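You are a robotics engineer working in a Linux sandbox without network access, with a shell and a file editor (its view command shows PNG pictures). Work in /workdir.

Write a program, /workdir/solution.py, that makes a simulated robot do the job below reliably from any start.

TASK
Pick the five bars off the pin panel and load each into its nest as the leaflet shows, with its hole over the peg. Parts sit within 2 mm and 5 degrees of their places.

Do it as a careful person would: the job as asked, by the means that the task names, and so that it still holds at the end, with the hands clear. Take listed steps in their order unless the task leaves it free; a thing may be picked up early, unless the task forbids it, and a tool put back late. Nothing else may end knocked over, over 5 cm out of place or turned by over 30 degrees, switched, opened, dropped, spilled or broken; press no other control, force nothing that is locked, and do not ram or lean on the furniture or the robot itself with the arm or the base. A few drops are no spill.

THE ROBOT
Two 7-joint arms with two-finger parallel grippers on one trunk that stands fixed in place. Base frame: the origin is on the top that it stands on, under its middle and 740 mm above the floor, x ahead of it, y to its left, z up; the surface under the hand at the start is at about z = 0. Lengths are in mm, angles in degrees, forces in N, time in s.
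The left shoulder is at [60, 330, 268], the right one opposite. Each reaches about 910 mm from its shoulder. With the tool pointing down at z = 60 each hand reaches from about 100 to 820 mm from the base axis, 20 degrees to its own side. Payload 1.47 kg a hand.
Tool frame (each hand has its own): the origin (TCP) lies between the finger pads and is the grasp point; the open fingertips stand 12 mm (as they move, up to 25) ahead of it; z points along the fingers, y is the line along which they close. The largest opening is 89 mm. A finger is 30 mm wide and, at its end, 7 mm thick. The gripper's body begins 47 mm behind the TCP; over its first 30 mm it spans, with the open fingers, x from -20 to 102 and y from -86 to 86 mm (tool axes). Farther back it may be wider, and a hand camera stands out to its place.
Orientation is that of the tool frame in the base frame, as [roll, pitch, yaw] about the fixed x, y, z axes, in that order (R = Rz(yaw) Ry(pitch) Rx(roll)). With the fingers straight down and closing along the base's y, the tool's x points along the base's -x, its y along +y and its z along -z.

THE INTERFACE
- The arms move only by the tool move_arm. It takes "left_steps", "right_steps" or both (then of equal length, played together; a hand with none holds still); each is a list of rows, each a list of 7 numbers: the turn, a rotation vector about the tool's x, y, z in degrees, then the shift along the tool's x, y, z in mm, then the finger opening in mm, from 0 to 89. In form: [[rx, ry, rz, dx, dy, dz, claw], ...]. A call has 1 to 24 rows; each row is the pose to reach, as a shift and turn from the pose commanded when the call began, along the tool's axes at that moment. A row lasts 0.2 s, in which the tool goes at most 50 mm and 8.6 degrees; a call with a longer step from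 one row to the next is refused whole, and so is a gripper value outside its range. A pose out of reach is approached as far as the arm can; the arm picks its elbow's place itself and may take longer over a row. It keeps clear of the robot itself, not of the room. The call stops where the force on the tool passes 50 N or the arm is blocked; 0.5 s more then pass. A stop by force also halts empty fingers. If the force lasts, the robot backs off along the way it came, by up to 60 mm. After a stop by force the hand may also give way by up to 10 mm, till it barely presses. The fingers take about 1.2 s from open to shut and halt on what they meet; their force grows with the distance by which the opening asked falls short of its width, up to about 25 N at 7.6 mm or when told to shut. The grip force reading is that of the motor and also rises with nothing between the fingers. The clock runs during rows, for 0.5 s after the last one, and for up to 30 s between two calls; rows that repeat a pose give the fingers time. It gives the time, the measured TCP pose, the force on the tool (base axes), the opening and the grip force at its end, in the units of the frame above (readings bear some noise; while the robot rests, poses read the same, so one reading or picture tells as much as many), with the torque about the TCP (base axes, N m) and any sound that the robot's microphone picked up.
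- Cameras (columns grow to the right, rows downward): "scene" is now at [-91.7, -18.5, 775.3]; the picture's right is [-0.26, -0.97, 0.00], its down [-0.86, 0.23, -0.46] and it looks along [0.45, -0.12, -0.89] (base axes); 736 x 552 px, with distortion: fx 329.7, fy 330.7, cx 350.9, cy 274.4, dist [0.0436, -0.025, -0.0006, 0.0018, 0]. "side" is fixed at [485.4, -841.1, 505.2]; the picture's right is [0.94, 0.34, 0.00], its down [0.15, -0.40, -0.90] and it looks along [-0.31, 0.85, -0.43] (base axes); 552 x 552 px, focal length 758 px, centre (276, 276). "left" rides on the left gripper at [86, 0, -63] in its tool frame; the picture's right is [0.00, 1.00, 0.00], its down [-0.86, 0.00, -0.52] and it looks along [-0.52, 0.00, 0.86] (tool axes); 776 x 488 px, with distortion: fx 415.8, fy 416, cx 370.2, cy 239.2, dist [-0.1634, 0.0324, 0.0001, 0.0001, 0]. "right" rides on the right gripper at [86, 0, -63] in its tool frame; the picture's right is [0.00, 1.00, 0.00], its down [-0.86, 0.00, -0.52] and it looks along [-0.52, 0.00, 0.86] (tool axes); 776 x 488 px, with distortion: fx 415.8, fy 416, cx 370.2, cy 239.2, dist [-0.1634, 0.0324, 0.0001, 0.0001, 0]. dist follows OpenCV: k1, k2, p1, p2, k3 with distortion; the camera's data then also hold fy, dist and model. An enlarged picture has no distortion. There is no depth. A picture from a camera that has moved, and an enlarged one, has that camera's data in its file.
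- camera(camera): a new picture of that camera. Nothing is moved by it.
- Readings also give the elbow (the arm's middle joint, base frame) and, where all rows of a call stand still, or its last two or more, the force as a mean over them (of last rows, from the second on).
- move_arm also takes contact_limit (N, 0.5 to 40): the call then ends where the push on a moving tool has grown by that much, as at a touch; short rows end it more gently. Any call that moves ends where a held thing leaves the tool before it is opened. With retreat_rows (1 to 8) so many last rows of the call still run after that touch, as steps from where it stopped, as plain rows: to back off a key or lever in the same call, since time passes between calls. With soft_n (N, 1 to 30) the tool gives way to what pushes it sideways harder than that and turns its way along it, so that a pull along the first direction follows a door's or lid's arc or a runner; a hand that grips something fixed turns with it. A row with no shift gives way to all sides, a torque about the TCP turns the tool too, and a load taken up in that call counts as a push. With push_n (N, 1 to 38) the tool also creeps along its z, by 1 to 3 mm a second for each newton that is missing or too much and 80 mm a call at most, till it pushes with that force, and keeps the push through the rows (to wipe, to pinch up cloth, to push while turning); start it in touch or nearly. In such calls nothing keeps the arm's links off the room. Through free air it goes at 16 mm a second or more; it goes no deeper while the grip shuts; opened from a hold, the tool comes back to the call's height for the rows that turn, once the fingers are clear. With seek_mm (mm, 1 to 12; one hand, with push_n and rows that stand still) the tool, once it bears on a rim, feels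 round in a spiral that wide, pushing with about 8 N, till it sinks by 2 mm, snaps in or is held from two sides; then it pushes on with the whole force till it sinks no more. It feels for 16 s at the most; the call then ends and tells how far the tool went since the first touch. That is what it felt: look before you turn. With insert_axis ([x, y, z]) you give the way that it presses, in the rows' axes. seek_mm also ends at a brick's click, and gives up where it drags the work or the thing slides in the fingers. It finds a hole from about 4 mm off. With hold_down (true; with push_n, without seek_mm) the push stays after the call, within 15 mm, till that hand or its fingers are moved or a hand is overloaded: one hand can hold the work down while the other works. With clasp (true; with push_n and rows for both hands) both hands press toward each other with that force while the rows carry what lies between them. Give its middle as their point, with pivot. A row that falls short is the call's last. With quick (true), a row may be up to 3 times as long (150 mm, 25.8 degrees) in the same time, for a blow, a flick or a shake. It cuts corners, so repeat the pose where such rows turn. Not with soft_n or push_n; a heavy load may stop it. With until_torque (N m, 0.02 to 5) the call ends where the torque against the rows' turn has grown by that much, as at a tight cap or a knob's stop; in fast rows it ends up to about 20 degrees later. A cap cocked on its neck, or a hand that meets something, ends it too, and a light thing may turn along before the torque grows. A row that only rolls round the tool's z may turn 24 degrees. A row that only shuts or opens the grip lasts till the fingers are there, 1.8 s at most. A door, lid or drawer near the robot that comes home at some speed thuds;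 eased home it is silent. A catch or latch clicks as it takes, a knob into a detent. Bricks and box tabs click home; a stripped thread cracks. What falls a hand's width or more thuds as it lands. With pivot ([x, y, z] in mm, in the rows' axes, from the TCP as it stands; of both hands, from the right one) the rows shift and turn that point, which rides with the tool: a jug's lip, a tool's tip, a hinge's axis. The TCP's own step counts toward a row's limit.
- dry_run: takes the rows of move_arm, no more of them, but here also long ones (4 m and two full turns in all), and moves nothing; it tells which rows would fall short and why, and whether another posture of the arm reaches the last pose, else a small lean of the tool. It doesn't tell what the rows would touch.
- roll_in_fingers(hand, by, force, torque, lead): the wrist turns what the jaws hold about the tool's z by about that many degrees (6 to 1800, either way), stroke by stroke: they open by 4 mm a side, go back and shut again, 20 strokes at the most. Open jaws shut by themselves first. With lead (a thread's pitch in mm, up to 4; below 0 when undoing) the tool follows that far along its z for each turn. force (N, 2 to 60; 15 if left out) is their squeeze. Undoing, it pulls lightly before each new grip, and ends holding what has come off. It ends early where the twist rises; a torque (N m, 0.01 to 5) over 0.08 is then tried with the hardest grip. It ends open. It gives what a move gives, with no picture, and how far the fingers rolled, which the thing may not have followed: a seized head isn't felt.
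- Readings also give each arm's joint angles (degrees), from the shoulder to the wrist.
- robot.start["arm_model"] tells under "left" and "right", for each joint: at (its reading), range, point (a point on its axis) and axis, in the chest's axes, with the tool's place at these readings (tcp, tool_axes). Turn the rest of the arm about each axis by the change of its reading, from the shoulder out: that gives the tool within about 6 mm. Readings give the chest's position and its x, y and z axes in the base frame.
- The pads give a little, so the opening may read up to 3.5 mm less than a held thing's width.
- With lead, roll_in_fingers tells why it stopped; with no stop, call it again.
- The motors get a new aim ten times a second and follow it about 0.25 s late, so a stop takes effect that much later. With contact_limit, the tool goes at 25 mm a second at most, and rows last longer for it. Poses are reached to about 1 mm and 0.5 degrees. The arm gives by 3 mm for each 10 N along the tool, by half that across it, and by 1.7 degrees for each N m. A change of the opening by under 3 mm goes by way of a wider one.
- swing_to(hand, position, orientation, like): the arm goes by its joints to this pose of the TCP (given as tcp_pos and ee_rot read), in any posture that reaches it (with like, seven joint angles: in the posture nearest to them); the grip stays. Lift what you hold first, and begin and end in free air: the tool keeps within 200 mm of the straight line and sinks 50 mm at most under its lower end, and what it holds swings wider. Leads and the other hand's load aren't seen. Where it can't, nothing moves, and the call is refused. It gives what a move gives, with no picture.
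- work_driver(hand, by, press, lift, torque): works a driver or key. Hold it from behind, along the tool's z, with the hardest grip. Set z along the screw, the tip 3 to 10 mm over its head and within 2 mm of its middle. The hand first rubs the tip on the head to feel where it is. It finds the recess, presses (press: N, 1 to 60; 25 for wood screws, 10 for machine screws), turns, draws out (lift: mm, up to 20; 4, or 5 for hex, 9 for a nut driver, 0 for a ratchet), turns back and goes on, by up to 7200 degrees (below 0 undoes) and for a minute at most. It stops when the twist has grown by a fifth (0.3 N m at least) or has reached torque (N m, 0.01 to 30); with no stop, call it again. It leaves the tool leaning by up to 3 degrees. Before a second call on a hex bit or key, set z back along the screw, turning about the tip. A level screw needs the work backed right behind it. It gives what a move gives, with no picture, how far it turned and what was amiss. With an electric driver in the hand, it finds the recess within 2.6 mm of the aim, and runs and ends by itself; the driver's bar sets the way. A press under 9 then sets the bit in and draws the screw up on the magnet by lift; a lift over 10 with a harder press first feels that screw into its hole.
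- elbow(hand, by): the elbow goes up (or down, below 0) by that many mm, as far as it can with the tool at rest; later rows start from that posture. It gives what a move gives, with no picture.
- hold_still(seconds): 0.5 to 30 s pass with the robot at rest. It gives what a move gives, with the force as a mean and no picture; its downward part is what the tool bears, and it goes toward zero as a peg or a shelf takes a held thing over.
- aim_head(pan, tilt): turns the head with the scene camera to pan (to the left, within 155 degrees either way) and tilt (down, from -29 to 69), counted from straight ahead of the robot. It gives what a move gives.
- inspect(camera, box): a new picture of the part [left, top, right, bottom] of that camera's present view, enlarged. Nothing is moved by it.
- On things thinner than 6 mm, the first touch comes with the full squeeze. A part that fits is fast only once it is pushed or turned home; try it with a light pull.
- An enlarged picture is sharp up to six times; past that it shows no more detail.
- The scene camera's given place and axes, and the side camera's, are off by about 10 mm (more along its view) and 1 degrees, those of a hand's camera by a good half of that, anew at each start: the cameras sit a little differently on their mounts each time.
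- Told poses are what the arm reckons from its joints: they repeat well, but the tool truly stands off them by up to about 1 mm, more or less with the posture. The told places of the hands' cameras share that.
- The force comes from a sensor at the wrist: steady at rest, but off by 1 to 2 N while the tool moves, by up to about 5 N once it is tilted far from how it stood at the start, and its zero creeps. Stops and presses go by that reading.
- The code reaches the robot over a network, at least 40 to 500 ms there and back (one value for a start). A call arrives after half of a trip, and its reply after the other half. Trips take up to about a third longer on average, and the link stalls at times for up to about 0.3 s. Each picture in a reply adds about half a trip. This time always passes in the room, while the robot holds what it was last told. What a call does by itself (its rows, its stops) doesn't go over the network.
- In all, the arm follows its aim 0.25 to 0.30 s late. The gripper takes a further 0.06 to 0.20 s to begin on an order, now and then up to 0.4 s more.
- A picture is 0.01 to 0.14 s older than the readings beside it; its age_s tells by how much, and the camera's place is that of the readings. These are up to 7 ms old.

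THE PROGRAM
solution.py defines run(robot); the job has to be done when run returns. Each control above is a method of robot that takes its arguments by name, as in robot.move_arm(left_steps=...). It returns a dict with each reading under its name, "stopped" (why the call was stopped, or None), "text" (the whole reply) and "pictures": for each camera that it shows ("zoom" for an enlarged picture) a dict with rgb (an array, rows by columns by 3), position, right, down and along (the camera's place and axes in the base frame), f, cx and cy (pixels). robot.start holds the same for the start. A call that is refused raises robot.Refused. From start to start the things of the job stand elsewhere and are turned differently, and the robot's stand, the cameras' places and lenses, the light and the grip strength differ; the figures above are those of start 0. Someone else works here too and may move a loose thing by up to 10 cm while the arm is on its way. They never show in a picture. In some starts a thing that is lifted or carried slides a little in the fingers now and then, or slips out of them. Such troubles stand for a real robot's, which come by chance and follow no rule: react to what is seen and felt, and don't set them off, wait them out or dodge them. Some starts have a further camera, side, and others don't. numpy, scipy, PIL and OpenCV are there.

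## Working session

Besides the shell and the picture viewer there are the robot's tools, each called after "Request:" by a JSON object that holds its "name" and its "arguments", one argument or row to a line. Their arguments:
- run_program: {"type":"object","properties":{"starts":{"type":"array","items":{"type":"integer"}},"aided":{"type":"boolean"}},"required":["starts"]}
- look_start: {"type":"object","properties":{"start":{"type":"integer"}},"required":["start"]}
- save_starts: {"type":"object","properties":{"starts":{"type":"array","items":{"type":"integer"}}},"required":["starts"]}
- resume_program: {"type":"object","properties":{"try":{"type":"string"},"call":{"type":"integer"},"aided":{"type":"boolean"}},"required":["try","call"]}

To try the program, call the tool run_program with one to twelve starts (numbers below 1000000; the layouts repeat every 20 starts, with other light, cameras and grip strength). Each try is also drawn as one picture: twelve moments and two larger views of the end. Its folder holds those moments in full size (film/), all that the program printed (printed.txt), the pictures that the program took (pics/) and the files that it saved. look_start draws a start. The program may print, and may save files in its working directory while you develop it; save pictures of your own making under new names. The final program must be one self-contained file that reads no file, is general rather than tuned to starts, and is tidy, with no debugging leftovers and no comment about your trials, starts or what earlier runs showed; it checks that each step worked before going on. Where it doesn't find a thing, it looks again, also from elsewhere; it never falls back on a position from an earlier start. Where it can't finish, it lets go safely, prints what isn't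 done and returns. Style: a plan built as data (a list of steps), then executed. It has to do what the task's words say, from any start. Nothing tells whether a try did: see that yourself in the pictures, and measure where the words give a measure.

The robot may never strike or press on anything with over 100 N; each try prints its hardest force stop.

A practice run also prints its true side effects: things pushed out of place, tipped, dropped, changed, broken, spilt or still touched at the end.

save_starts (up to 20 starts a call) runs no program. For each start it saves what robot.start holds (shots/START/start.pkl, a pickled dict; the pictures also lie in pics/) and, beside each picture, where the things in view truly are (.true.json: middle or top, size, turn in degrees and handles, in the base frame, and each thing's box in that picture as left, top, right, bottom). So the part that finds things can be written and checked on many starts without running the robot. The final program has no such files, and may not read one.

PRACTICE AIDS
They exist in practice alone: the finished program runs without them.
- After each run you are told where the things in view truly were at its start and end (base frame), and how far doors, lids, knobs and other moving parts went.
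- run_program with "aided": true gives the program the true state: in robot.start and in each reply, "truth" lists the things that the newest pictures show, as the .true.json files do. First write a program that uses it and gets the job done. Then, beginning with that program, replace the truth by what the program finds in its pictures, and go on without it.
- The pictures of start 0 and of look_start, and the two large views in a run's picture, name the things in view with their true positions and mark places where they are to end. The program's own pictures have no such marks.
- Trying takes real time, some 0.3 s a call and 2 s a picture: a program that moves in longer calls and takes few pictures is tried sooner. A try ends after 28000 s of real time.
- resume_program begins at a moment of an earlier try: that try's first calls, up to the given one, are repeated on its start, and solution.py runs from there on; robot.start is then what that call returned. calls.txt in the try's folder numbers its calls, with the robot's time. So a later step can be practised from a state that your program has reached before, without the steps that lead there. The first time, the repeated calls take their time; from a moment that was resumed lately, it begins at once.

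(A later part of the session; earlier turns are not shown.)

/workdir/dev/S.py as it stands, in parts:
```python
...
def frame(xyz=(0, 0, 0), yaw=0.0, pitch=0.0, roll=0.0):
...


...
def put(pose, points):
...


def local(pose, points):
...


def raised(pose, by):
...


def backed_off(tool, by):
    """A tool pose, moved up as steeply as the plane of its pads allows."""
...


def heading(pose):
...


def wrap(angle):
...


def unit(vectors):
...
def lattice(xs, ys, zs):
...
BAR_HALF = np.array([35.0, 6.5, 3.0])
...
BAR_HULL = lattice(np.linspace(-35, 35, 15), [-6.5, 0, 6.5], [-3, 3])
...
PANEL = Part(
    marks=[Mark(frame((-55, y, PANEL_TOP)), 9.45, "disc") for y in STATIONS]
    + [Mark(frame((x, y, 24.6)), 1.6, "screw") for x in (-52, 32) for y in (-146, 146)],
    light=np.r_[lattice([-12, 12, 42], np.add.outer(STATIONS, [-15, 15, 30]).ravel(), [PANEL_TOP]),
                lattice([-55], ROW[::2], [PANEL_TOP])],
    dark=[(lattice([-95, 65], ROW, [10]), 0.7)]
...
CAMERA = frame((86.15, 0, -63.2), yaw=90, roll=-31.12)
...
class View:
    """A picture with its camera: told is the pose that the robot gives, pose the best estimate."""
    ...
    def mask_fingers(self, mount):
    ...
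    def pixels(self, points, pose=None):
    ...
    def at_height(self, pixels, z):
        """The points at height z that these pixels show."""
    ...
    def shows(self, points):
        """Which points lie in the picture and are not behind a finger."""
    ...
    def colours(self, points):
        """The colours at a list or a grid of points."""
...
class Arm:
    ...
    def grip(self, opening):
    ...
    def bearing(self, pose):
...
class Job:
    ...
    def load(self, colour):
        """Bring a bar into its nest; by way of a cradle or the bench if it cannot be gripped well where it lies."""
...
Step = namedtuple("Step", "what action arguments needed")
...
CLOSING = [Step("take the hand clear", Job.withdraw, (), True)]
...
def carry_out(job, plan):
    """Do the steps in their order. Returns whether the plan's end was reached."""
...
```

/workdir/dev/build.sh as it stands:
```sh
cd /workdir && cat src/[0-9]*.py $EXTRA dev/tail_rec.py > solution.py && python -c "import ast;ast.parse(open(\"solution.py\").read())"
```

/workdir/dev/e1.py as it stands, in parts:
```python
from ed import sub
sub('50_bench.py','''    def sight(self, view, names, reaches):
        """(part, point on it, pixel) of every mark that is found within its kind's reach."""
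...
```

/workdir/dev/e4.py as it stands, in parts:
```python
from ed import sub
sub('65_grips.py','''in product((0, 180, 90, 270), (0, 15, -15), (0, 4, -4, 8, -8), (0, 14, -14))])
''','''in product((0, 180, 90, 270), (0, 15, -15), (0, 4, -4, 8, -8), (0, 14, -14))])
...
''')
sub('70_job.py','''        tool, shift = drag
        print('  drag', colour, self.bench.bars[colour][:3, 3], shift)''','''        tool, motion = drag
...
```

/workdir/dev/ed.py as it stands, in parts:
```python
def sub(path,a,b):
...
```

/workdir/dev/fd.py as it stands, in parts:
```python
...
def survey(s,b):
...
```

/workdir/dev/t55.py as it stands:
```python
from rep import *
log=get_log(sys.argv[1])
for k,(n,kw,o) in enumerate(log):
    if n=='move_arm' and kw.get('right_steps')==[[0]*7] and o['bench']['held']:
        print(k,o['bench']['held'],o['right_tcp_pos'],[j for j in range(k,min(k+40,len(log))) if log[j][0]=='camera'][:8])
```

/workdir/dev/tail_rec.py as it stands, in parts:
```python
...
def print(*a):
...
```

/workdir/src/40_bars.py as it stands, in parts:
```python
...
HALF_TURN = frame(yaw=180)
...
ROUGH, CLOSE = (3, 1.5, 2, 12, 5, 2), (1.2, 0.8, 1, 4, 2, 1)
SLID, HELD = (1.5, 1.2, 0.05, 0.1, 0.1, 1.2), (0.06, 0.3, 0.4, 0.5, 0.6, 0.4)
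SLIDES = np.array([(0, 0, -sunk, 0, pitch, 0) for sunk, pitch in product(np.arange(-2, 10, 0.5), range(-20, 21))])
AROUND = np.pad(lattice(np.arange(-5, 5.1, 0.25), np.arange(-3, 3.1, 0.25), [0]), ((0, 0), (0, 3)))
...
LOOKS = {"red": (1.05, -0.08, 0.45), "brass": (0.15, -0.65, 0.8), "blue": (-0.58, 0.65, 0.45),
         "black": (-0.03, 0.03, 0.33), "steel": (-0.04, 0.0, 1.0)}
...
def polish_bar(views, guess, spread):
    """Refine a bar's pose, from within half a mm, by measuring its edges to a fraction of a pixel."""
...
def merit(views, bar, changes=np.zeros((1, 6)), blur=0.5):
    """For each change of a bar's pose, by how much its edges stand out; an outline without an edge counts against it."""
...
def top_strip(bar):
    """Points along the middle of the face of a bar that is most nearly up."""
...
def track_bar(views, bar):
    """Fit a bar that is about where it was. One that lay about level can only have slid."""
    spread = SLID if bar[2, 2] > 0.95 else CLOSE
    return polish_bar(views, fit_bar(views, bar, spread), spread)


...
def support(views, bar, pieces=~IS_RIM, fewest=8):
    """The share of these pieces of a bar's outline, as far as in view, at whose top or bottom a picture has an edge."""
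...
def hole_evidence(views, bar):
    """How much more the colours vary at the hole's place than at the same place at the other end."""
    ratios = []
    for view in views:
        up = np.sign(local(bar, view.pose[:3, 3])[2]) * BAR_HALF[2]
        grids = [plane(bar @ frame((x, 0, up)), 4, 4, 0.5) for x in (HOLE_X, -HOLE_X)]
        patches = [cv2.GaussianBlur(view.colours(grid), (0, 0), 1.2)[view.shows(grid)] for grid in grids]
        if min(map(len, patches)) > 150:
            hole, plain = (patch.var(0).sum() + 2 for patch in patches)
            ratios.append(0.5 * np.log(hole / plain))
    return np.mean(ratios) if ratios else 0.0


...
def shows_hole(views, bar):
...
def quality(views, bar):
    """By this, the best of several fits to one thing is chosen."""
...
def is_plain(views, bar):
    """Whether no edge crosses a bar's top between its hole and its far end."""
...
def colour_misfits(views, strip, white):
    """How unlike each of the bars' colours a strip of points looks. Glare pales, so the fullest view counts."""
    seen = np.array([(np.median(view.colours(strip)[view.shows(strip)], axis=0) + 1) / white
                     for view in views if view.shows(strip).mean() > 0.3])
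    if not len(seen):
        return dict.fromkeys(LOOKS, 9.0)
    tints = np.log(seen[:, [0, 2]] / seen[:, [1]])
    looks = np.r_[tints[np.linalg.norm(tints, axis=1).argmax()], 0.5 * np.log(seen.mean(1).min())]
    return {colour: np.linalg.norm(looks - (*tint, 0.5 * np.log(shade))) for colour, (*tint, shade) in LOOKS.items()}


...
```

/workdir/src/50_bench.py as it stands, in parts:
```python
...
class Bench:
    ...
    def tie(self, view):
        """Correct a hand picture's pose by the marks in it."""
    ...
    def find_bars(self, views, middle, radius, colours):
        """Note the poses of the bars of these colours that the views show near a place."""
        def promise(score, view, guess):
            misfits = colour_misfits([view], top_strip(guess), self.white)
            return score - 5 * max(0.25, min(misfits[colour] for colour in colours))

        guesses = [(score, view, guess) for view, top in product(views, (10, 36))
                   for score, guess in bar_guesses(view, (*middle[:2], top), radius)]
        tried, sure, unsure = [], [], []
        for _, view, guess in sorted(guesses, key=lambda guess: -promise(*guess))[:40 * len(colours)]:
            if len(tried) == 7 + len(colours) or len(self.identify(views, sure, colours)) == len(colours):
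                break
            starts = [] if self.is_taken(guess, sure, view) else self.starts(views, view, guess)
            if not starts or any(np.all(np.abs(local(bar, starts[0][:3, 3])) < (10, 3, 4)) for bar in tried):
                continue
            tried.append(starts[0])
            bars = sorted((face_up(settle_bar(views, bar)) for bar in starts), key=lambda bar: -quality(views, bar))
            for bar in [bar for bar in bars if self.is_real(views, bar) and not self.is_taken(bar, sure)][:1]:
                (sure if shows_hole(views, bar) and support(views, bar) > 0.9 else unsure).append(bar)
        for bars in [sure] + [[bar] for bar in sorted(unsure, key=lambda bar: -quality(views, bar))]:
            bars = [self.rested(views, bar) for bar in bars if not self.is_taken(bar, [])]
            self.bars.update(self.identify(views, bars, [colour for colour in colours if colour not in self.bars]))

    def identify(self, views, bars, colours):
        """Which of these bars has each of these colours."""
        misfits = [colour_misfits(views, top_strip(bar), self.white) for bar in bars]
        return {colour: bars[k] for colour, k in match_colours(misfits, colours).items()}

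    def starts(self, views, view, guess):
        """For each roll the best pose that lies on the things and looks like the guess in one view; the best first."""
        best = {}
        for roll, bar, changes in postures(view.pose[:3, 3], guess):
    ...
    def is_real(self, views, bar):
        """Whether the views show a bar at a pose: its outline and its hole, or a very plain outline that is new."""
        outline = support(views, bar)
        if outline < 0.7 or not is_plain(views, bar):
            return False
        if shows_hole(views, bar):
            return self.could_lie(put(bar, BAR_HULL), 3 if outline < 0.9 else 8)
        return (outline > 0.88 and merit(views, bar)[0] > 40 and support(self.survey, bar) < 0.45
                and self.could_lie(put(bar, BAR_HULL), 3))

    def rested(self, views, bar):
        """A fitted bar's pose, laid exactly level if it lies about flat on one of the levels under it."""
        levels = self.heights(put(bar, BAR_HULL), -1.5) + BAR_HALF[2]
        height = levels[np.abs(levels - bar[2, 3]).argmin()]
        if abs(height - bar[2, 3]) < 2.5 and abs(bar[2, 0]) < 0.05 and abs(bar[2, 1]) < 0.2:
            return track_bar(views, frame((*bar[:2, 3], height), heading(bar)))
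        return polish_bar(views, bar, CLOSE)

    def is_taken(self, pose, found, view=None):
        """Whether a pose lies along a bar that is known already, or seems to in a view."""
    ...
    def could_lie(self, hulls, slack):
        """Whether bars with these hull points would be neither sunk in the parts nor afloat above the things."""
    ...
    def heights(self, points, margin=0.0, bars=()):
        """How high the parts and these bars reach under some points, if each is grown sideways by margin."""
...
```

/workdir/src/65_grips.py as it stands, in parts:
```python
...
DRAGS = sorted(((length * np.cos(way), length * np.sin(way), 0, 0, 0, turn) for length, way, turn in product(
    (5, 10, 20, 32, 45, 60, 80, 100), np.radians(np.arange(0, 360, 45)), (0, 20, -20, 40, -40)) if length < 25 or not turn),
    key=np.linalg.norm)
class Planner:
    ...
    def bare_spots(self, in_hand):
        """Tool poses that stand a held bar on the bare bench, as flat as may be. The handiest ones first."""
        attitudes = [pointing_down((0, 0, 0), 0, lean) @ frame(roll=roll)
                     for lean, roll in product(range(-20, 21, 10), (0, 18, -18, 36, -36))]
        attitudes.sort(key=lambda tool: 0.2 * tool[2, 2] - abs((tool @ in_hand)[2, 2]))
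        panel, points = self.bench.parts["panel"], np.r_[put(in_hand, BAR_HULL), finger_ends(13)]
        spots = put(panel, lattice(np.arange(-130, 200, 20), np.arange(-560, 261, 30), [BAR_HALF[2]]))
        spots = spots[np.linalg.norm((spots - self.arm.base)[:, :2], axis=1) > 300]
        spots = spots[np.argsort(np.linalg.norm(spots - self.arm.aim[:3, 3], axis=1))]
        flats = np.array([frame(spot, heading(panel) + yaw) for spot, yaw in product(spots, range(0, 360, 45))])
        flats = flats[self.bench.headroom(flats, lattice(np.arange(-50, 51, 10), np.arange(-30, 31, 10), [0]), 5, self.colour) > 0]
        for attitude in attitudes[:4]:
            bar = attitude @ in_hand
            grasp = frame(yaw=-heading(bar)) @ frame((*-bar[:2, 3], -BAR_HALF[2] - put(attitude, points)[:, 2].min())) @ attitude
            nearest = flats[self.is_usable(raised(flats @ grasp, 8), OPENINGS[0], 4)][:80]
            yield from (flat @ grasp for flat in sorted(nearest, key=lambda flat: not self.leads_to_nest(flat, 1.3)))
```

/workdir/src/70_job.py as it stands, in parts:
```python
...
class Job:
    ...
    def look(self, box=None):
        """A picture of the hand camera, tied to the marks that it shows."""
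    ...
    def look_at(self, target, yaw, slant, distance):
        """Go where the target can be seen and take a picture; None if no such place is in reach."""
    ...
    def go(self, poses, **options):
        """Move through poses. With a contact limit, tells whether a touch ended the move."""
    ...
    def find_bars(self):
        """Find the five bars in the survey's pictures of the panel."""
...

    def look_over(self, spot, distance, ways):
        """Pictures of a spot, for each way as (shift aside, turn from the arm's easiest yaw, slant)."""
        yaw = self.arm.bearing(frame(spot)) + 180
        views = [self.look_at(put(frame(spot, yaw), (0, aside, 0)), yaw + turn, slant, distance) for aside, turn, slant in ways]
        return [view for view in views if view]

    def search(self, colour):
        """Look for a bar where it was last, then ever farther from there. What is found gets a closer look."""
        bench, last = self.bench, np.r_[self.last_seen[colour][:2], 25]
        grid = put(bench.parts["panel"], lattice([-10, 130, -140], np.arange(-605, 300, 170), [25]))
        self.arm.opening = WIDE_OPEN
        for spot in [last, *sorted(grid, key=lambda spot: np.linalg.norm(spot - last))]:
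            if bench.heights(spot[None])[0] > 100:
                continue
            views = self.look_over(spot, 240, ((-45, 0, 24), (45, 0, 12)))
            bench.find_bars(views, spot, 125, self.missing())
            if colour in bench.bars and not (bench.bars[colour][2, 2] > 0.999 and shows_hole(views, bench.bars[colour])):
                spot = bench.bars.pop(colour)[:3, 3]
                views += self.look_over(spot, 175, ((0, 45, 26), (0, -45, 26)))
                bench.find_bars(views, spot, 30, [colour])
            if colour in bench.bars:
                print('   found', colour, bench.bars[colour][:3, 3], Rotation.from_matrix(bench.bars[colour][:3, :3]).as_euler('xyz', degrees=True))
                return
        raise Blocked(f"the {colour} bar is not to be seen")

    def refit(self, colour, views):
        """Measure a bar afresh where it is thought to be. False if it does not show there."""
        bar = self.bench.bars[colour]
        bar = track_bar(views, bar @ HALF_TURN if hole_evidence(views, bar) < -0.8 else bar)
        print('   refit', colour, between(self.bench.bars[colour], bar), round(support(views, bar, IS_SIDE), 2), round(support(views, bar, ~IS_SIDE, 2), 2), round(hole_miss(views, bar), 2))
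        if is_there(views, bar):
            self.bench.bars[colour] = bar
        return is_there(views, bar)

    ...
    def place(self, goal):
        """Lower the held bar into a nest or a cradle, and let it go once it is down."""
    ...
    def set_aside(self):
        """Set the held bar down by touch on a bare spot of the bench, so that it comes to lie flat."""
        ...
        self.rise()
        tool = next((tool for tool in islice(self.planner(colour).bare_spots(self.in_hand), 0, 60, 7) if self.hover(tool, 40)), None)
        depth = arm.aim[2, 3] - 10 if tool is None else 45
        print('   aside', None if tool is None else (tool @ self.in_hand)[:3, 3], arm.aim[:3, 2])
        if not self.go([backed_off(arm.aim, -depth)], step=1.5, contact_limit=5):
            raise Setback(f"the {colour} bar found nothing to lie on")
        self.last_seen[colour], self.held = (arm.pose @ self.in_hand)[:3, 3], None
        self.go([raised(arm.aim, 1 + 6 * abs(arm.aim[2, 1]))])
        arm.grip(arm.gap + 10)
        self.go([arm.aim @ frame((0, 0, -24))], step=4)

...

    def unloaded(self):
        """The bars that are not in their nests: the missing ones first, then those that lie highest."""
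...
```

```bash
cd /workdir/dev; cat lib.py rep.py fd.py t56.py t57.py sv.py ed.py; ls ../runs | tail -30
```

```text
import glob,types,sys,pickle,json,numpy as np,cv2
src=''.join(open(f).read() for f in sorted(glob.glob('/workdir/src/[0-9]*.py')))
open('/workdir/dev/S.py','w').write(src)
import S
from S import *
np.set_printoptions(precision=2,suppress=True,linewidth=170)
def load(path):
    p=json.load(open(path.replace('.png','.json')))
    p['rgb']=cv2.imread(path)[...,::-1].copy(); return p
def xyy(T): return None if T is None else np.round([T[0,3],T[1,3],heading(T)],1).tolist()
from lib import *
def unpack(p): return {**p,'rgb':cv2.imdecode(p['rgb'],1)}
def get_log(run): return pickle.load(open(f'/workdir/runs/{run}/log.pkl','rb'))
def views(run,only=None,tie=True):
    log=get_log(run); b=Bench(); end=log[-1][2].get('bench')
    if end: b.parts=dict(end['parts']); b.mount_error=end['mount']
    out={}; last=None
    for k,(n,kw,o) in enumerate(log):
        if isinstance(o,str): continue
        if 'right_tcp_pos' in o and n!='dry_run': last=o
        if n in('camera','inspect') and kw['camera']=='right' and (only is None or k in only):
            v=View(unpack(list(o['pictures'].values())[0]),last['right_finger_gap'])
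            v.tool=v.told@np.linalg.inv(CAMERA); v.tool[:3,3]=last['right_tcp_pos']
            v.pose=v.tool@b.mount; v.mask_fingers(b.mount); v.kind=n; v.rec=o; v.gap=last['right_finger_gap']
            if tie and end: b.tie(v)
            out[k]=v
    return b,out,log
def truth(start):
    t={}
    for cam in('scene','right','left','side'):
        try: th=json.load(open(f'/workdir/shots/{start%20}/pics/000_{cam}.true.json'))['things']
        except FileNotFoundError: continue
        for x in th: t[x['name'].replace('drilled ','').replace(' bar','')]=x
    return t
from rep import *
import time
SV={}
def survey(s,b):
    if s not in SV:
        SV.clear(); SV[s]=[]
        for x in pickle.load(open(f'/workdir/dev/survey{s}.pkl','rb')):
            v=View(unpack(x['pic'])); v.pose,v.tool=x['pose'],x['tool']; v.mask_fingers(b.mount,x['gap']); v.heights=b.heights; SV[s].append(v)
    return SV[s]
def cases():
    for d in pickle.load(open('/workdir/dev/fallen2.pkl','rb')):
        b=Bench(); b.parts=dict(d['parts']); b.mount_error=d['mount']; b.white=d['white']; b.head_pan=heading(b.parts['panel'])
        vs=[]
        for s in d['views']:
            v=View(unpack(s['pic'])); v.pose,v.tool=s['pose'],s['tool']; v.mask_fingers(b.mount,s['gap']); v.heights=b.heights; vs.append(v)
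        b.survey=survey(d['start'],b)
        if d['start']==43: b.parts['leaflet']=b.parts['leaflet']@frame((25,0,0))
        b.bars={c:frame(t['centre'],t['yaw']+90) for c,t in {**d['others'],**d['bars']}.items() if c!=d['colour']}
        for c in LOOKS:
            if c!=d['colour'] and c not in b.bars: b.bars[c]=frame((0,900,0))
        spot=np.mean([v.at_height([v.centre+[0,-0.2*416]],25)[0] for v in vs],axis=0)*(1,1,0)
        t=np.array(d['t']['centre'])*(1,1,0)
        if np.linalg.norm(spot-t)>100: spot=t+unit(spot-t)*100
        yield d,b,vs,spot
def verdict(d,B):
    if B is None: return 'MISS'
    t=d['t']; e=B[:3,3]-t['centre']; z=put(B,BAR_HULL)[:,2]; dy=wrap(heading(B)-t['yaw']-90+180*(t['tilt']>90))
    side=abs(t['tilt']-90)<30
    ok=np.linalg.norm(e)<2.5 and (abs(dy)<5 or side) and abs(z.min()-t['foot_top_z'][0])<2.5 and abs(z.max()-t['foot_top_z'][1])<2.5
    return ('ok  ' if ok else 'BAD ')+f'{e.round(1)} dyaw {dy:.0f} z {z.min():.1f} {z.max():.1f}'
if __name__=='__main__':
  want=[int(a) for a in sys.argv[1:]]
  for i,(d,b,vs,spot) in enumerate(cases()):
    if want and i not in want: continue
    t=time.time(); b.find_bars(vs,spot,125,[d['colour']]); t=time.time()-t
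    print(i,d['start'],d['k0'],d['colour'].ljust(5),'tilt',d['t']['tilt'],d['t']['foot_top_z'],f'{t:.0f}s',verdict(d,b.bars.get(d['colour'])),flush=True)
from rep import *
from sv import survey_of
import time,warnings; warnings.simplefilter('ignore')
def desc(T):
    r=Rotation.from_matrix(T[:3,:3]).as_euler('xyz',degrees=True); return f'{T[:3,3].round(1)} r{r[0]:.0f} p{r[1]:.0f} y{r[2]:.0f}'
_c={}
def case(run,ks):
    if run not in _c:
        _c.clear(); b=survey_of(run); grey=put(b.parts['panel'],PANEL.light)
        vs=[v for v in b.survey if v.pose[2,3]<360 and v.shows(put(b.parts['panel'],[[0,0,30]]))[0]]
        b.white=np.median(np.concatenate([v.colours(grey)[v.shows(grey)] for v in vs]),axis=0); _c[run]=b,get_log(run)
    b,log=_c[run]; out=[]
    for k in ks:
        last=next(o for n,kw,o in log[k::-1] if not isinstance(o,str) and 'right_tcp_pos' in o and n!='dry_run')
        v=View(unpack(list(log[k][2]['pictures'].values())[0]),last['right_finger_gap']); v.tool=v.told@np.linalg.inv(CAMERA); v.tool[:3,3]=last['right_tcp_pos']
        v.pose=v.tool@b.mount; v.mask_fingers(b.mount); b.tie(v); out.append(v)
    b.bars=dict(log[ks[-1]][2]['bench']['bars'])
    return b,out
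def stats(b,vs,B):
    return f'sup {support(vs,B):.2f} plain {is_plain(vs,B)} hole {shows_hole(vs,B)} merit {merit(vs,B)[0]:.0f} old {support(b.survey,B):.2f} lie {b.could_lie(put(B,BAR_HULL),3)} q {quality(vs,B):.0f} real {b.is_real(vs,B)} col {min(colour_misfits(vs,top_strip(B),b.white).items(),key=lambda x:x[1])}'
def trace(b,vs,spot,cols,r=125):
    o=S.settle_bar
    def w(v,g):
        B=o(v,g); print('    ',desc(g),'->',desc(face_up(B)),stats(b,vs,face_up(B))); return B
    S.settle_bar=w
    t=time.time(); b.find_bars(vs,np.array(spot),r,cols); S.settle_bar=o
    print({c:desc(b.bars[c]) for c in cols if c in b.bars},f'{time.time()-t:.0f}s')
if __name__=='__main__':
    b,vs=case('022_start121',[110,113]); T=frame((123,-109,30.5),100,0,90); print('truth',stats(b,vs,T),stats(b,vs,track_bar(vs,T)))
    trace(b,vs,(119.6,-113.7,25),['steel'])
    b,vs=case('022_start121',[461,464]); T=frame((179,-29,6.5),70,0,90); print('truth',stats(b,vs,T))
    trace(b,vs,(130.4,-53,25),['steel','black'])
from t56 import *
def straddle(b,view,guess):
    rims=view.pixels(put(guess,lattice(np.linspace(-30,30,7),[-10,10],[3])))
    cov=np.any([b.heights(view.at_height(rims,z))>z for z in (1,12,23)],axis=0).reshape(7,2)
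    return np.mean(cov[:,0]!=cov[:,1])
for ks,spot,cols in (([461,464],(130.4,-53),['black']),([110,113],(119.6,-113.7),['steel'])):
    b,vs=case('022_start121',ks); G=[]
    for i,v in enumerate(vs):
        for top in (10,36):
            for s,g in bar_guesses(v,(*spot,top),125):
                m=colour_misfits([v],top_strip(g),b.white); G.append((s-5*max(.25,min(m[c] for c in cols)),s,i,g,straddle(b,v,g)))
    G.sort(key=lambda x:-x[0]+1.5*x[4])
    for p,s,i,g,st in G[:22]: print(f'{p:.2f} {s:.2f} v{i} {desc(g)} straddle {st:.1f}')
    print()
from rep import *
import time,warnings
def survey_of(run):
    log=get_log(run); k1=next((k for k,(n,kw,o) in enumerate(log) if not isinstance(o,str) and o.get('bench',{}).get('bars')),len(log)-1)
    o=log[k1][2]['bench']; b=Bench(); b.parts=dict(o['parts']); b.mount_error=o['mount']; b.head_pan=heading(b.parts['panel']); last=None
    for k,(n,kw,o) in enumerate(log[:k1]):
        if isinstance(o,str): continue
        if 'right_tcp_pos' in o and n!='dry_run': last=o
        if n=='camera' and kw['camera']=='right':
            v=View(unpack(list(o['pictures'].values())[0]),last['right_finger_gap']); v.tool=v.told@np.linalg.inv(CAMERA); v.tool[:3,3]=last['right_tcp_pos']
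            v.pose=v.tool@b.mount; v.mask_fingers(b.mount); b.tie(v); b.survey.append(v)
    return b
if __name__=='__main__':
  for run in sys.argv[1:]:
    try: b=survey_of(run)
    except Exception as e: print(run,'skip',repr(e)); continue
    j=Job.__new__(Job); j.bench=b; j.last_seen={}; t=time.time(); j.find_bars(); t=time.time()-t
    tr=truth(int(run.split('start')[1])); out=[]
    for c in LOOKS:
        if c not in b.bars: out.append(c+' MISS'); continue
        B=b.bars[c]; e=B[:3,3]-tr[c]['centre']; dy=wrap(heading(B)-tr[c]['yaw']-90); tilt=np.degrees(np.arccos(min(1,B[2,2])))
        out.append('ok' if np.abs(e).max()<1.8 and abs(dy)<1.5 and abs(tilt-tr[c]['tilt'])<2.5 else f'{c} BAD {e.round(1)} {dy:.1f} {tilt:.1f}')
    print(run,f'{t:.0f}s',out,flush=True)
def sub(path,a,b):
    path='/workdir/src/'+path
    s=open(path).read(); assert s.count(a)==1,(path,a,s.count(a)); open(path,'w').write(s.replace(a,b))
014_start53
015_start100
015_start101
015_start102
015_start103
015_start104
015_start105
015_start106
015_start107
015_start108
015_start109
015_start110
015_start113
016_start0
017_start0
018_start110
019_start110
020_start100
020_start110
021_start105
021_start106
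021_start114
021_start115
021_start116
021_start117
021_start118
021_start119
022_start117
022_start120
022_start121
```

```bash
cd /workdir/dev; python - <<'E'
import pickle
for i,d in enumerate(pickle.load(open('fallen2.pkl','rb'))):
    print(i,d['start'],d['k0'],d['colour'],d['t']['tilt'],d['t']['centre'],d['t']['foot_top_z'],len(d['views']),[k for k in d if k not in('views','t','parts','mount','white','others','bars','start','k0','colour')])
E
head -5 ../runs/022_start121/calls.txt; sed -n '100,115p' ../runs/022_start121/calls.txt | cut -c1-200; python t55.py 022_start121; python t55.py 022_start117; ls ../runs
```

```text
0 40 125 blue 180 [210.0, -184.0, 31.0] [28.0, 34.0] 2 ['k', 'at']
1 40 170 black 0 [293.0, -52.0, 3.0] [0.0, 6.0] 2 ['k', 'at']
2 40 214 black 180 [288.0, -65.0, 3.0] [0.0, 6.0] 2 ['k', 'at']
3 40 431 steel 0 [195.0, -349.0, 35.0] [32.0, 38.0] 2 ['k', 'at']
4 40 467 red 180 [341.0, -19.0, 3.0] [0.0, 6.0] 2 ['k', 'at']
5 40 487 red 90 [341.0, -18.0, 7.0] [0.0, 13.0] 2 ['k', 'at']
6 40 910 brass 0 [220.0, 92.0, 27.0] [24.0, 30.0] 2 ['k', 'at']
7 41 54 blue 0 [241.0, -401.0, 3.0] [0.0, 6.0] 2 ['k', 'at']
8 41 87 blue 0 [248.0, -238.0, 34.0] [31.0, 37.0] 2 ['k', 'at']
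9 41 161 brass 38 [308.0, -267.0, 24.0] [0.0, 48.0] 2 ['k', 'at']
10 41 709 steel 23 [123.0, -123.0, 34.0] [24.0, 44.0] 2 ['k', 'at']
11 41 741 red 0 [223.0, -212.0, 27.0] [24.0, 30.0] 2 ['k', 'at']
12 41 768 red 0 [220.0, -198.0, 27.0] [24.0, 30.0] 2 ['k', 'at']
13 41 799 black 172 [165.0, -165.0, 32.0] [24.0, 39.0] 2 ['k', 'at']
14 41 869 black 41 [165.0, -159.0, 38.0] [31.0, 44.0] 2 ['k', 'at']
15 43 125 blue 0 [414.0, -398.0, 35.0] [32.0, 38.0] 2 ['k', 'at']
16 43 156 black 15 [227.0, -223.0, 31.0] [24.0, 38.0] 2 ['k', 'at']
17 43 185 black 32 [234.0, -227.0, 34.0] [25.0, 43.0] 2 ['k', 'at']
18 43 483 steel 0 [132.0, -143.0, 27.0] [24.0, 30.0] 2 ['k', 'at']
19 43 555 red 0 [214.0, -84.0, 3.0] [0.0, 6.0] 2 ['k', 'at']
20 43 592 red 0 [208.0, -86.0, 3.0] [0.0, 6.0] 2 ['k', 'at']
21 43 618 brass 180 [195.0, -191.0, 27.0] [24.0, 30.0] 2 ['k', 'at']
22 44 43 brass 0 [205.0, 74.0, 40.0] [37.0, 43.0] 2 ['k', 'at']
23 44 100 steel 176 [200.0, -90.0, 29.0] [24.0, 34.0] 2 ['k', 'at']
24 44 139 steel 0 [210.0, -45.0, 34.0] [31.0, 37.0] 2 ['k', 'at']
25 44 222 red 0 [319.0, 95.0, 3.0] [0.0, 6.0] 2 ['k', 'at']
26 44 247 red 0 [320.0, 94.0, 3.0] [0.0, 6.0] 2 ['k', 'at']
27 44 545 blue 0 [299.0, -2.0, 3.0] [0.0, 6.0] 2 ['k', 'at']
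28 44 567 blue 0 [299.0, -4.0, 3.0] [0.0, 6.0] 2 ['k', 'at']
29 44 825 black 93 [209.0, 23.0, 35.0] [24.0, 46.0] 2 ['k', 'at']
30 46 155 blue 0 [204.0, -118.0, 27.0] [24.0, 30.0] 2 ['k', 'at']
31 46 221 blue 0 [294.0, -50.0, 3.0] [0.0, 6.0] 2 ['k', 'at']
32 46 324 steel 6 [205.0, 30.0, 37.0] [30.0, 44.0] 2 ['k', 'at']
33 46 348 steel 180 [195.0, -208.0, 3.0] [0.0, 6.0] 2 ['k', 'at']
34 46 402 black 0 [165.0, -194.0, 3.0] [0.0, 6.0] 2 ['k', 'at']
35 46 517 red 19 [213.0, -490.0, 54.0] [46.0, 61.0] 2 ['k', 'at']
36 46 538 red 0 [214.0, -505.0, 35.0] [32.0, 38.0] 2 ['k', 'at']
37 46 627 brass 180 [216.0, 36.0, 34.0] [31.0, 37.0] 2 ['k', 'at']
38 46 681 brass 0 [240.0, 2.0, 27.0] [24.0, 30.0] 2 ['k', 'at']
39 53 39 brass 90 [196.0, -120.0, 31.0] [24.0, 37.0] 2 ['k', 'at']
40 53 625 black 7 [154.0, -77.0, 31.0] [24.0, 38.0] 2 ['k', 'at']
41 53 648 red 24 [507.0, -427.0, 33.0] [28.0, 39.0] 2 ['k', 'at']
42 53 686 blue 0 [288.0, -403.0, 3.0] [0.0, 6.0] 2 ['k', 'at']
43 53 723 blue 180 [318.0, -255.0, 3.0] [0.0, 6.0] 2 ['k', 'at']
1 2.7 s aim_head
2 5.0 s move_arm
3 6.1 s move_arm
4 8.2 s swing_to
5 8.3 s camera
100 155.2 s move_arm
101 156.6 s move_arm
102 156.6 s dry_run
103 161.3 s move_arm
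104 162.7 s move_arm
105 163.8 s elbow
106 163.9 s dry_run
107 169.1 s move_arm
108 169.1 s dry_run
109 171.1 s move_arm
110 171.2 s camera
111 171.4 s dry_run
112 172.9 s move_arm
113 173.0 s camera
114 192.9 s dry_run
115 194.8 s move_arm
104 steel [119.6, -113.7, 111.8] [110, 113, 116, 119, 122, 125, 128, 133]
456 black [130.4, -53.1, 112.1] [461, 464, 467, 470, 473, 476]
611 red [222.7, -210.6, 111.7] [614, 617, 622, 627, 649]
76 red [205.4, -84.9, 111.6] [83, 87, 92, 94, 112]
173 brass [213.1, -255.3, 110.8] [177, 180, 183, 186, 189, 192, 195, 198]
379 black [212.2, 94.8, 101.5] [391, 394, 397, 400, 403, 406, 409, 412]
761 steel [202.4, 62.4, 112.1] [766, 769, 772, 775, 778, 781, 792]
002_start0
003_start0
004_start0
005_start0
006_start0
007_start0
007_start10
007_start7
008_start1
008_start11
008_start12
008_start13
008_start14
008_start2
008_start3
008_start4
008_start5
008_start6
008_start8
008_start9
009_start1
009_start11
009_start12
009_start14
009_start15
009_start16
009_start17
009_start18
009_start2
009_start3
009_start6
009_start9
010_start0
010_start1
011_start0
012_start0
012_start1
012_start3
012_start6
013_start1
013_start13
013_start22
013_start24
013_start27
013_start30
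013_start35
013_start6
014_start40
014_start41
014_start43
014_start44
014_start46
014_start53
015_start100
015_start101
015_start102
015_start103
015_start104
015_start105
015_start106
015_start107
015_start108
015_start109
015_start110
015_start113
016_start0
017_start0
018_start110
019_start110
020_start100
020_start110
021_start105
021_start106
021_start114
021_start115
021_start116
021_start117
021_start118
021_start119
022_start117
022_start120
022_start121
```

```bash
cd /workdir/dev; cp -r ../src ../dev/src_022; python - <<'E'
from ed import sub
sub('50_bench.py','''        """Note the poses of the bars of these colours that the views show near a place."""
        def promise(score, view, guess):
            misfits = colour_misfits([view], top_strip(guess), self.white)
            return score - 5 * max(0.25, min(misfits[colour] for colour in colours))
''','''        """Note the bars of these colours that the views show near a place. Returns what else there may be one."""
        def promise(score, view, guess):
            misfits = colour_misfits([view], top_strip(guess), self.white)
            return score - 5 * max(0.25, min(misfits[colour] for colour in colours)) - 1.5 * self.on_rim(view, guess)
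''')
sub('50_bench.py','tried, sure, unsure = [], [], []','tried, sure, unsure, leads = [], [], [], []')
sub('50_bench.py','''            for bar in [bar for bar in bars if self.is_real(views, bar) and not self.is_taken(bar, sure)][:1]:
                (sure if shows_hole(views, bar) and support(views, bar) > 0.9 else unsure).append(bar)
''','''            bars = [bar for bar in bars if is_plain(views, bar) and not self.is_taken(bar, sure)]
            for bar in [bar for bar in bars if self.is_real(views, bar)][:1]:
                (sure if shows_hole(views, bar) and support(views, bar) > 0.9 else unsure).append(bar)
            leads += [bar for bar in bars if self.is_new_outline(views, bar, 0.6, 25, 6)][:1]
''')
sub('50_bench.py','''            self.bars.update(self.identify(views, bars, [colour for colour in colours if colour not in self.bars]))
''','''            self.bars.update(self.identify(views, bars, [colour for colour in colours if colour not in self.bars]))
        leads = [bar for bar in leads if self.identify(views, [bar], colours) and not self.is_taken(bar, [])]
        return sorted(leads, key=lambda bar: -quality(views, bar))

    def on_rim(self, view, guess):
        """The share of a guess's length that has a part on one side and the bench on the other, as a view shows it."""
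        beside = view.pixels(put(guess, lattice(np.linspace(-30, 30, 7), [-10, 10], [BAR_HALF[2]])))
        on_part = np.any([self.heights(view.at_height(beside, z)) > z for z in (1, 12, 23)], axis=0).reshape(7, 2)
        return np.mean(on_part[:, 0] != on_part[:, 1])
''')
sub('50_bench.py','''        outline = support(views, bar)
        if outline < 0.7 or not is_plain(views, bar):
            return False
        if shows_hole(views, bar):
            return self.could_lie(put(bar, BAR_HULL), 3 if outline < 0.9 else 8)
        return (outline > 0.88 and merit(views, bar)[0] > 40 and support(self.survey, bar) < 0.45
                and self.could_lie(put(bar, BAR_HULL), 3))
''','''        outline = support(views, bar)
        if outline > 0.7 and shows_hole(views, bar):
            return self.could_lie(put(bar, BAR_HULL), 3 if outline < 0.9 else 8)
        return self.is_new_outline(views, bar, 0.88, 40, 3)

    def is_new_outline(self, views, bar, least_support, least_merit, slack):
        """Whether the views show a bar's outline this well, where one could lie and where the survey showed none."""
        return (support(views, bar) > least_support and merit(views, bar)[0] > least_merit
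                and support(self.survey, bar) < 0.45 and self.could_lie(put(bar, BAR_HULL), slack))
''')
sub('50_bench.py','''        """A fitted bar's pose, laid exactly level if it lies about flat on one of the levels under it."""
        levels = self.heights(put(bar, BAR_HULL), -1.5) + BAR_HALF[2]
        height = levels[np.abs(levels - bar[2, 3]).argmin()]
        if abs(height - bar[2, 3]) < 2.5 and abs(bar[2, 0]) < 0.05 and abs(bar[2, 1]) < 0.2:
            return track_bar(views, frame((*bar[:2, 3], height), heading(bar)))
        return polish_bar(views, bar, CLOSE)
''','''        """A fitted bar's pose, laid exactly level if its face or side lies about on one of the levels under it."""
        on_side = np.round(bar[2, 1])
        levels = self.heights(put(bar, BAR_HULL), -1.5) + BAR_HALF[1 if on_side else 2]
        height = levels[np.abs(levels - bar[2, 3]).argmin()]
        if abs(height - bar[2, 3]) < 2.5 and abs(bar[2, 0]) < 0.05 and abs(bar[2, 2 if on_side else 1]) < 0.2:
            return track_bar(views, frame((*bar[:2, 3], height), heading(bar), roll=90 * on_side))
        return polish_bar(views, bar, CLOSE)
''')
sub('40_bars.py','''    spread = SLID if bar[2, 2] > 0.95 else CLOSE
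''','''    spread = SLID if bar[2, 2] > 0.95 else SLID_ON_SIDE if abs(bar[2, 1]) > 0.999 else CLOSE
''')
sub('40_bars.py','''SLID, HELD = (1.5, 1.2, 0.05, 0.1, 0.1, 1.2), (0.06, 0.3, 0.4, 0.5, 0.6, 0.4)
''','''SLID, SLID_ON_SIDE = (1.5, 1.2, 0.05, 0.1, 0.1, 1.2), (1.5, 0.05, 1.0, 0.1, 1.2, 0.1)
HELD = (0.06, 0.3, 0.4, 0.5, 0.6, 0.4)
''')
sub('40_bars.py','''        if min(map(len, patches)) > 150:
''','''        if min(map(len, patches)) > 150 and abs(unit(local(bar, view.pose[:3, 3]))[2]) > 0.25:
''')
sub('70_job.py','''    def look_over(self, spot, distance, ways):
        """Pictures of a spot, for each way as (shift aside, turn from the arm's easiest yaw, slant)."""
        yaw = self.arm.bearing(frame(spot)) + 180
        views = [self.look_at(put(frame(spot, yaw), (0, aside, 0)), yaw + turn, slant, distance) for aside, turn, slant in ways]
        return [view for view in views if view]
''','''    def look_over(self, spot):
        """Two pictures of all that lies round a spot."""
        yaw = self.arm.bearing(frame(spot)) + 180
        return [view for aside, slant in ((-45, 24), (45, 12))
                if (view := self.look_at(put(frame(spot, yaw), (0, aside, 0)), yaw, slant, 240))]

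    def look_along(self, bar):
        """Close pictures of a bar from its left and its right."""
        easiest = self.arm.bearing(frame(bar[:3, 3])) + 180
        yaw = easiest + wrap(2 * (heading(bar) - easiest)) / 2
        return [view for aside in (-90, 90)
                if (view := self.look_at(put(frame(bar[:3, 3], yaw), (0, aside, 0)), yaw, 12, 165))]
''')
sub('70_job.py','''What is found gets a closer look."""''','''What is in doubt gets a closer look."""''')
sub('70_job.py','''            if bench.heights(spot[None])[0] > 100:
                continue
            views = self.look_over(spot, 240, ((-45, 0, 24), (45, 0, 12)))
            bench.find_bars(views, spot, 125, self.missing())
            if colour in bench.bars and not (bench.bars[colour][2, 2] > 0.999 and shows_hole(views, bench.bars[colour])):
                spot = bench.bars.pop(colour)[:3, 3]
                views += self.look_over(spot, 175, ((0, 45, 26), (0, -45, 26)))
                bench.find_bars(views, spot, 30, [colour])
''','''            if bench.heights(spot[None])[0] > 100 or np.linalg.norm((spot - self.arm.base)[:2]) > 620:
                continue
            views, missing = self.look_over(spot), self.missing()
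            leads = bench.find_bars(views, spot, 125, missing)[:2]
            doubtful = [bench.bars.pop(other) for other in missing if other in bench.bars
                        and not (bench.bars[other][2, 2] > 0.999 and shows_hole(views, bench.bars[other]))]
            for k, lead in enumerate(doubtful + leads):
                if k < len(doubtful) or colour not in bench.bars:
                    print('   lead', k < len(doubtful), lead[:3, 3], Rotation.from_matrix(lead[:3, :3]).as_euler('xyz', degrees=True))
                    bench.find_bars(views + self.look_along(lead), lead[:3, 3], 30, self.missing())
''')
sub('70_job.py','''        bar = track_bar(views, bar @ HALF_TURN if hole_evidence(views, bar) < -0.8 else bar)
''','''        bar = track_bar(views, bar @ HALF_TURN if bar[2, 2] > 0.95 and hole_evidence(views, bar) < -0.8 else bar)
''')
sub('70_job.py','''        depth = arm.aim[2, 3] - 10 if tool is None else 45
''','')
sub('70_job.py','''        if not self.go([backed_off(arm.aim, -depth)], step=1.5, contact_limit=5):
''','''        if not self.go([backed_off(arm.aim, (10 - arm.aim[2, 3]) / 0.75)], step=1.5, contact_limit=5):
''')
sub('70_job.py','''        self.go([raised(arm.aim, 1 + 6 * abs(arm.aim[2, 1]))])
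        arm.grip(arm.gap + 10)
''','''        self.go([raised(arm.aim, 1.5)])
        arm.grip(arm.gap + 4)
''')
sub('65_grips.py','(0, 18, -18, 36, -36)','(0, 20, -20, 40, -40)')
sub('65_grips.py','''        spots = spots[np.linalg.norm((spots - self.arm.base)[:, :2], axis=1) > 300]
''','''        spots = spots[np.abs(np.linalg.norm((spots - self.arm.base)[:, :2], axis=1) - 410) < 110]
''')
E
sed -i 's/v=View(unpack(x\[.pic.\])); v.pose,v.tool=x\[.pose.\],x\[.tool.\]; v.mask_fingers(b.mount,x\[.gap.\])/v=View(unpack(x["pic"]),x["gap"]); v.pose,v.tool=x["pose"],x["tool"]; v.mask_fingers(b.mount)/; s/v=View(unpack(s\[.pic.\])); v.pose,v.tool=s\[.pose.\],s\[.tool.\]; v.mask_fingers(b.mount,s\[.gap.\])/v=View(unpack(s["pic"]),s["gap"]); v.pose,v.tool=s["pose"],s["tool"]; v.mask_fingers(b.mount)/' fd.py
sed -i 's/t=time.time(); b.find_bars(vs,spot,125,\[d\[.colour.\]\]); t=time.time()-t/t=time.time(); L=b.find_bars(vs,spot,125,[d["colour"]]); t=time.time()-t/; s/verdict(d,b.bars.get(d\[.colour.\])),flush=True)/verdict(d,b.bars.get(d["colour"])),"leads",[verdict(d,l)[:30] for l in L],flush=True)/' fd.py
sed -i 's/t=time.time(); b.find_bars(vs,np.array(spot),r,cols); S.settle_bar=o/t=time.time(); L=b.find_bars(vs,np.array(spot),r,cols); S.settle_bar=o; print("leads",[desc(l) for l in L])/' t56.py
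cat > resume.py <<'E'


# ---- dev: go on from a moment of an earlier try
import pickle as _p2
def run(robot):
    log = _p2.load(open(f'/workdir/runs/{RUN}/log.pkl', 'rb'))
    unpack = lambda p: {**p, 'rgb': cv2.imdecode(p['rgb'], 1)}
    robot.start = {**log[0][2], **{k: v for k, v in robot.start.items() if k != 'pictures'}}
    job = Job(robot); b = job.bench
    k1 = next(k for k, (n, kw, o) in enumerate(log) if not isinstance(o, str) and o.get('bench', {}).get('bars'))
    o = log[k1][2]['bench']; b.parts = dict(o['parts']); b.mount_error = o['mount']; b.head_pan = heading(b.parts['panel'])
    for n, kw, o in log[:k1]:
        if isinstance(o, str): continue
        if 'right_tcp_pos' in o and n != 'dry_run': last = o
        if n == 'camera' and kw['camera'] == 'right':
            v = View(unpack(list(o['pictures'].values())[0]), last['right_finger_gap']); v.tool = v.told @ np.linalg.inv(CAMERA); v.tool[:3, 3] = last['right_tcp_pos']
            v.pose = v.tool @ b.mount; v.mask_fingers(b.mount); b.tie(v); b.survey.append(v)
    grey = put(b.parts['panel'], PANEL.light)
    vs = [v for v in b.survey if v.pose[2, 3] < 360 and v.shows(put(b.parts['panel'], [[0, 0, 30]]))[0]]
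    b.white = np.median(np.concatenate([v.colours(grey)[v.shows(grey)] for v in vs]), axis=0)
    b.bars = dict(log[CALL][2]['bench']['bars']); job.nests = dict(brass=0, black=1, blue=2, steel=3, red=4)
    job.last_seen = {c: job.arm.pose[:3, 3] for c in LOOKS}; job.last_seen.update({c: np.array(p, float) for c, p in SEEN.items()})
    job.arm.opening = 0
    for c in COLOURS: carry_out(job, [Step('load ' + c, Job.load, (c,), False)])
    carry_out(job, CLOSING); print('unloaded', job.unloaded())
E
cat > mkres.sh <<'E'
# usage: sh mkres.sh RUN CALL "['steel']" "{}" [maxcalls]
cd /workdir && (cat dev/resume.py; echo "RUN, CALL, COLOURS, SEEN, MAX_CALLS = '$1', $2, $3, $4, ${5:-160}") > dev/_res.py && EXTRA=dev/_res.py sh dev/build.sh
E
sh mkres.sh 022_start121 104 "['steel']" "{}"; timeout 500 python t56.py | grep -v '^     '
```

```text
truth sup 0.32 plain True hole False merit 24 old 0.16 lie True q 8 real False col ('black', np.float64(0.06825935376197174)) sup 0.76 plain True hole False merit 41 old 0.17 lie True q 31 real False col ('black', np.float64(0.03431008306790474))
leads ['[ 120.3 -110.4   29.7] r83 p-1 y102', '[ 120.2 -110.6   29.5] r83 p-1 y102', '[ 121.1 -110.5   31. ] r75 p-4 y102', '[ 121.1 -110.5   30.9] r75 p-4 y102', '[ 121.6 -107.7   26.9] r-65 p-1 y101']
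{} 17s
truth sup 0.17 plain True hole False merit -5 old 0.08 lie True q -1 real False col ('black', np.float64(0.1062435925522569))
leads ['[ 121.7 -109.2   28.7] r-81 p0 y-81', '[ 121.7 -109.1   28.8] r-80 p0 y-81', '[176.4 -31.1   6.3] r90 p0 y71', '[ 126.2 -112.    30.2] r-76 p0 y100']
{} 20s
```

```bash
cd /workdir/dev; python - <<'E'
from ed import sub
sub('50_bench.py','''        leads = [bar for bar in leads if self.identify(views, [bar], colours) and not self.is_taken(bar, [])]
        return sorted(leads, key=lambda bar: -quality(views, bar))
''','''        leads = sorted((bar for bar in leads if self.identify(views, [bar], colours)), key=lambda bar: -quality(views, bar))
        return [bar for k, bar in enumerate(leads) if not self.is_taken(bar, leads[:k])]
''')
sub('40_bars.py','''    looks = np.r_[tints[np.linalg.norm(tints, axis=1).argmax()], 0.5 * np.log(seen.mean(1).min())]
    return {colour: np.linalg.norm(looks - (*tint, 0.5 * np.log(shade))) for colour, (*tint, shade) in LOOKS.items()}
''','''    fullest, darkest = tints[np.linalg.norm(tints, axis=1).argmax()], seen.mean(1).min()
    return {colour: np.linalg.norm([*(fullest - tint), 0.5 * np.tanh(np.log(darkest / shade))])
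            for colour, (*tint, shade) in LOOKS.items()}
''')
E
sh mkres.sh 022_start121 104 "['steel']" "{}"
```

```text
(no output)
```

Request:
{"name": "resume_program", "arguments": {
  "try": "022_start121",
  "call": 104
}}

```text
start 121: the program ran to its end; ended at 329 s after 79 calls; force stops 0; side effects: none; picture: runs/023_start121/film.png
truly, at the start (base frame, mm): drilled brass bar middle [161.0, -158.0, 34.0], turned 135.0 degrees; drilled black bar middle [102.0, -79.0, 27.0], turned -43.0 degrees; drilled blue bar middle [247.0, -240.0, 34.0], turned -45.0 degrees; drilled steel bar middle [120.0, -113.0, 34.0], turned 135.0 degrees; drilled red bar middle [222.0, -212.0, 27.0], turned 136.0 degrees; leaflet middle [427.0, -114.0, 133.0], turned -49.0 degrees
truly, at the end (base frame, mm): drilled brass bar middle [328.0, -316.0, 49.0], turned -45.0 degrees; drilled black bar middle [101.0, -78.0, 27.0], turned -42.0 degrees; drilled blue bar middle [412.0, -401.0, 49.0], turned -45.0 degrees; drilled steel bar middle [455.0, -443.0, 49.0], turned 135.0 degrees; drilled red bar middle [222.0, -212.0, 27.0], turned 136.0 degrees; leaflet middle [427.0, -114.0, 133.0], turned -49.0 degrees
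unloaded ['black', 'red']
```

```bash
cd /workdir; cat runs/023_start121/debug.txt; ls runs/023_start121
```

```text
10    lead False [ 120.22 -110.74   29.17] [ 83.26  -0.75 102.41]
16    found steel [ 119.75 -110.86   30.23] [-89.94  -0.09 102.14]
16   pick steel z 30.2 tip [-1.5  4.9 -0. ] lean 0 13.0 to None
23    refit steel [ 0.79 -0.01  0.09  0.01 -0.07  0.01] 0.75 1.0 inf
26    refit steel [-0.02 -0.03  0.14 -0.02 -0.09  0.01] 1.0 1.0 inf
28    grip [-0.2   0.52 -0.48  0.04 -0.09 -0.01] 6.1
34    aside [146.86  13.62  12.38] [-0.   -0.64 -0.77]
47    found steel [146.81  12.12   3.  ] [  0.04  -0.03 179.89]
47   pick steel z 3.0 tip [ 0.   0.  -0.5] lean -6 22.0 to [ 453.43 -443.58   48.95]
52    refit steel [-0.57  0.12 -0.03 -0.01  0.04 -0.18] 1.0 1.0 0.25
54    refit steel [-0.86  0.14 -0.06  0.02  0.11  0.04] 1.0 0.97 0.79
59    grip [ 0.13 -0.07  0.16  0.05 -0.07  0.16] 13.1
71    hand steel [-0.05 -0.1  -0.28  0.04 -0.14  0.19] 1.0 13
74    hand steel [-0.16 -0.1  -0.06 -0.07  0.09  0.2 ] 1.0 11
75    down -0.2 [-1.5  -0.39 11.22  0.01  0.28  0.23]
79    refit steel [ 0.25 -0.18  0.02  0.   -0.04 -0.37] 1.0 0.83 0.0
80 unloaded ['black', 'red']
calls.txt
debug.txt
film
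film.png
log.pkl
pics
printed.txt
solution.py
```

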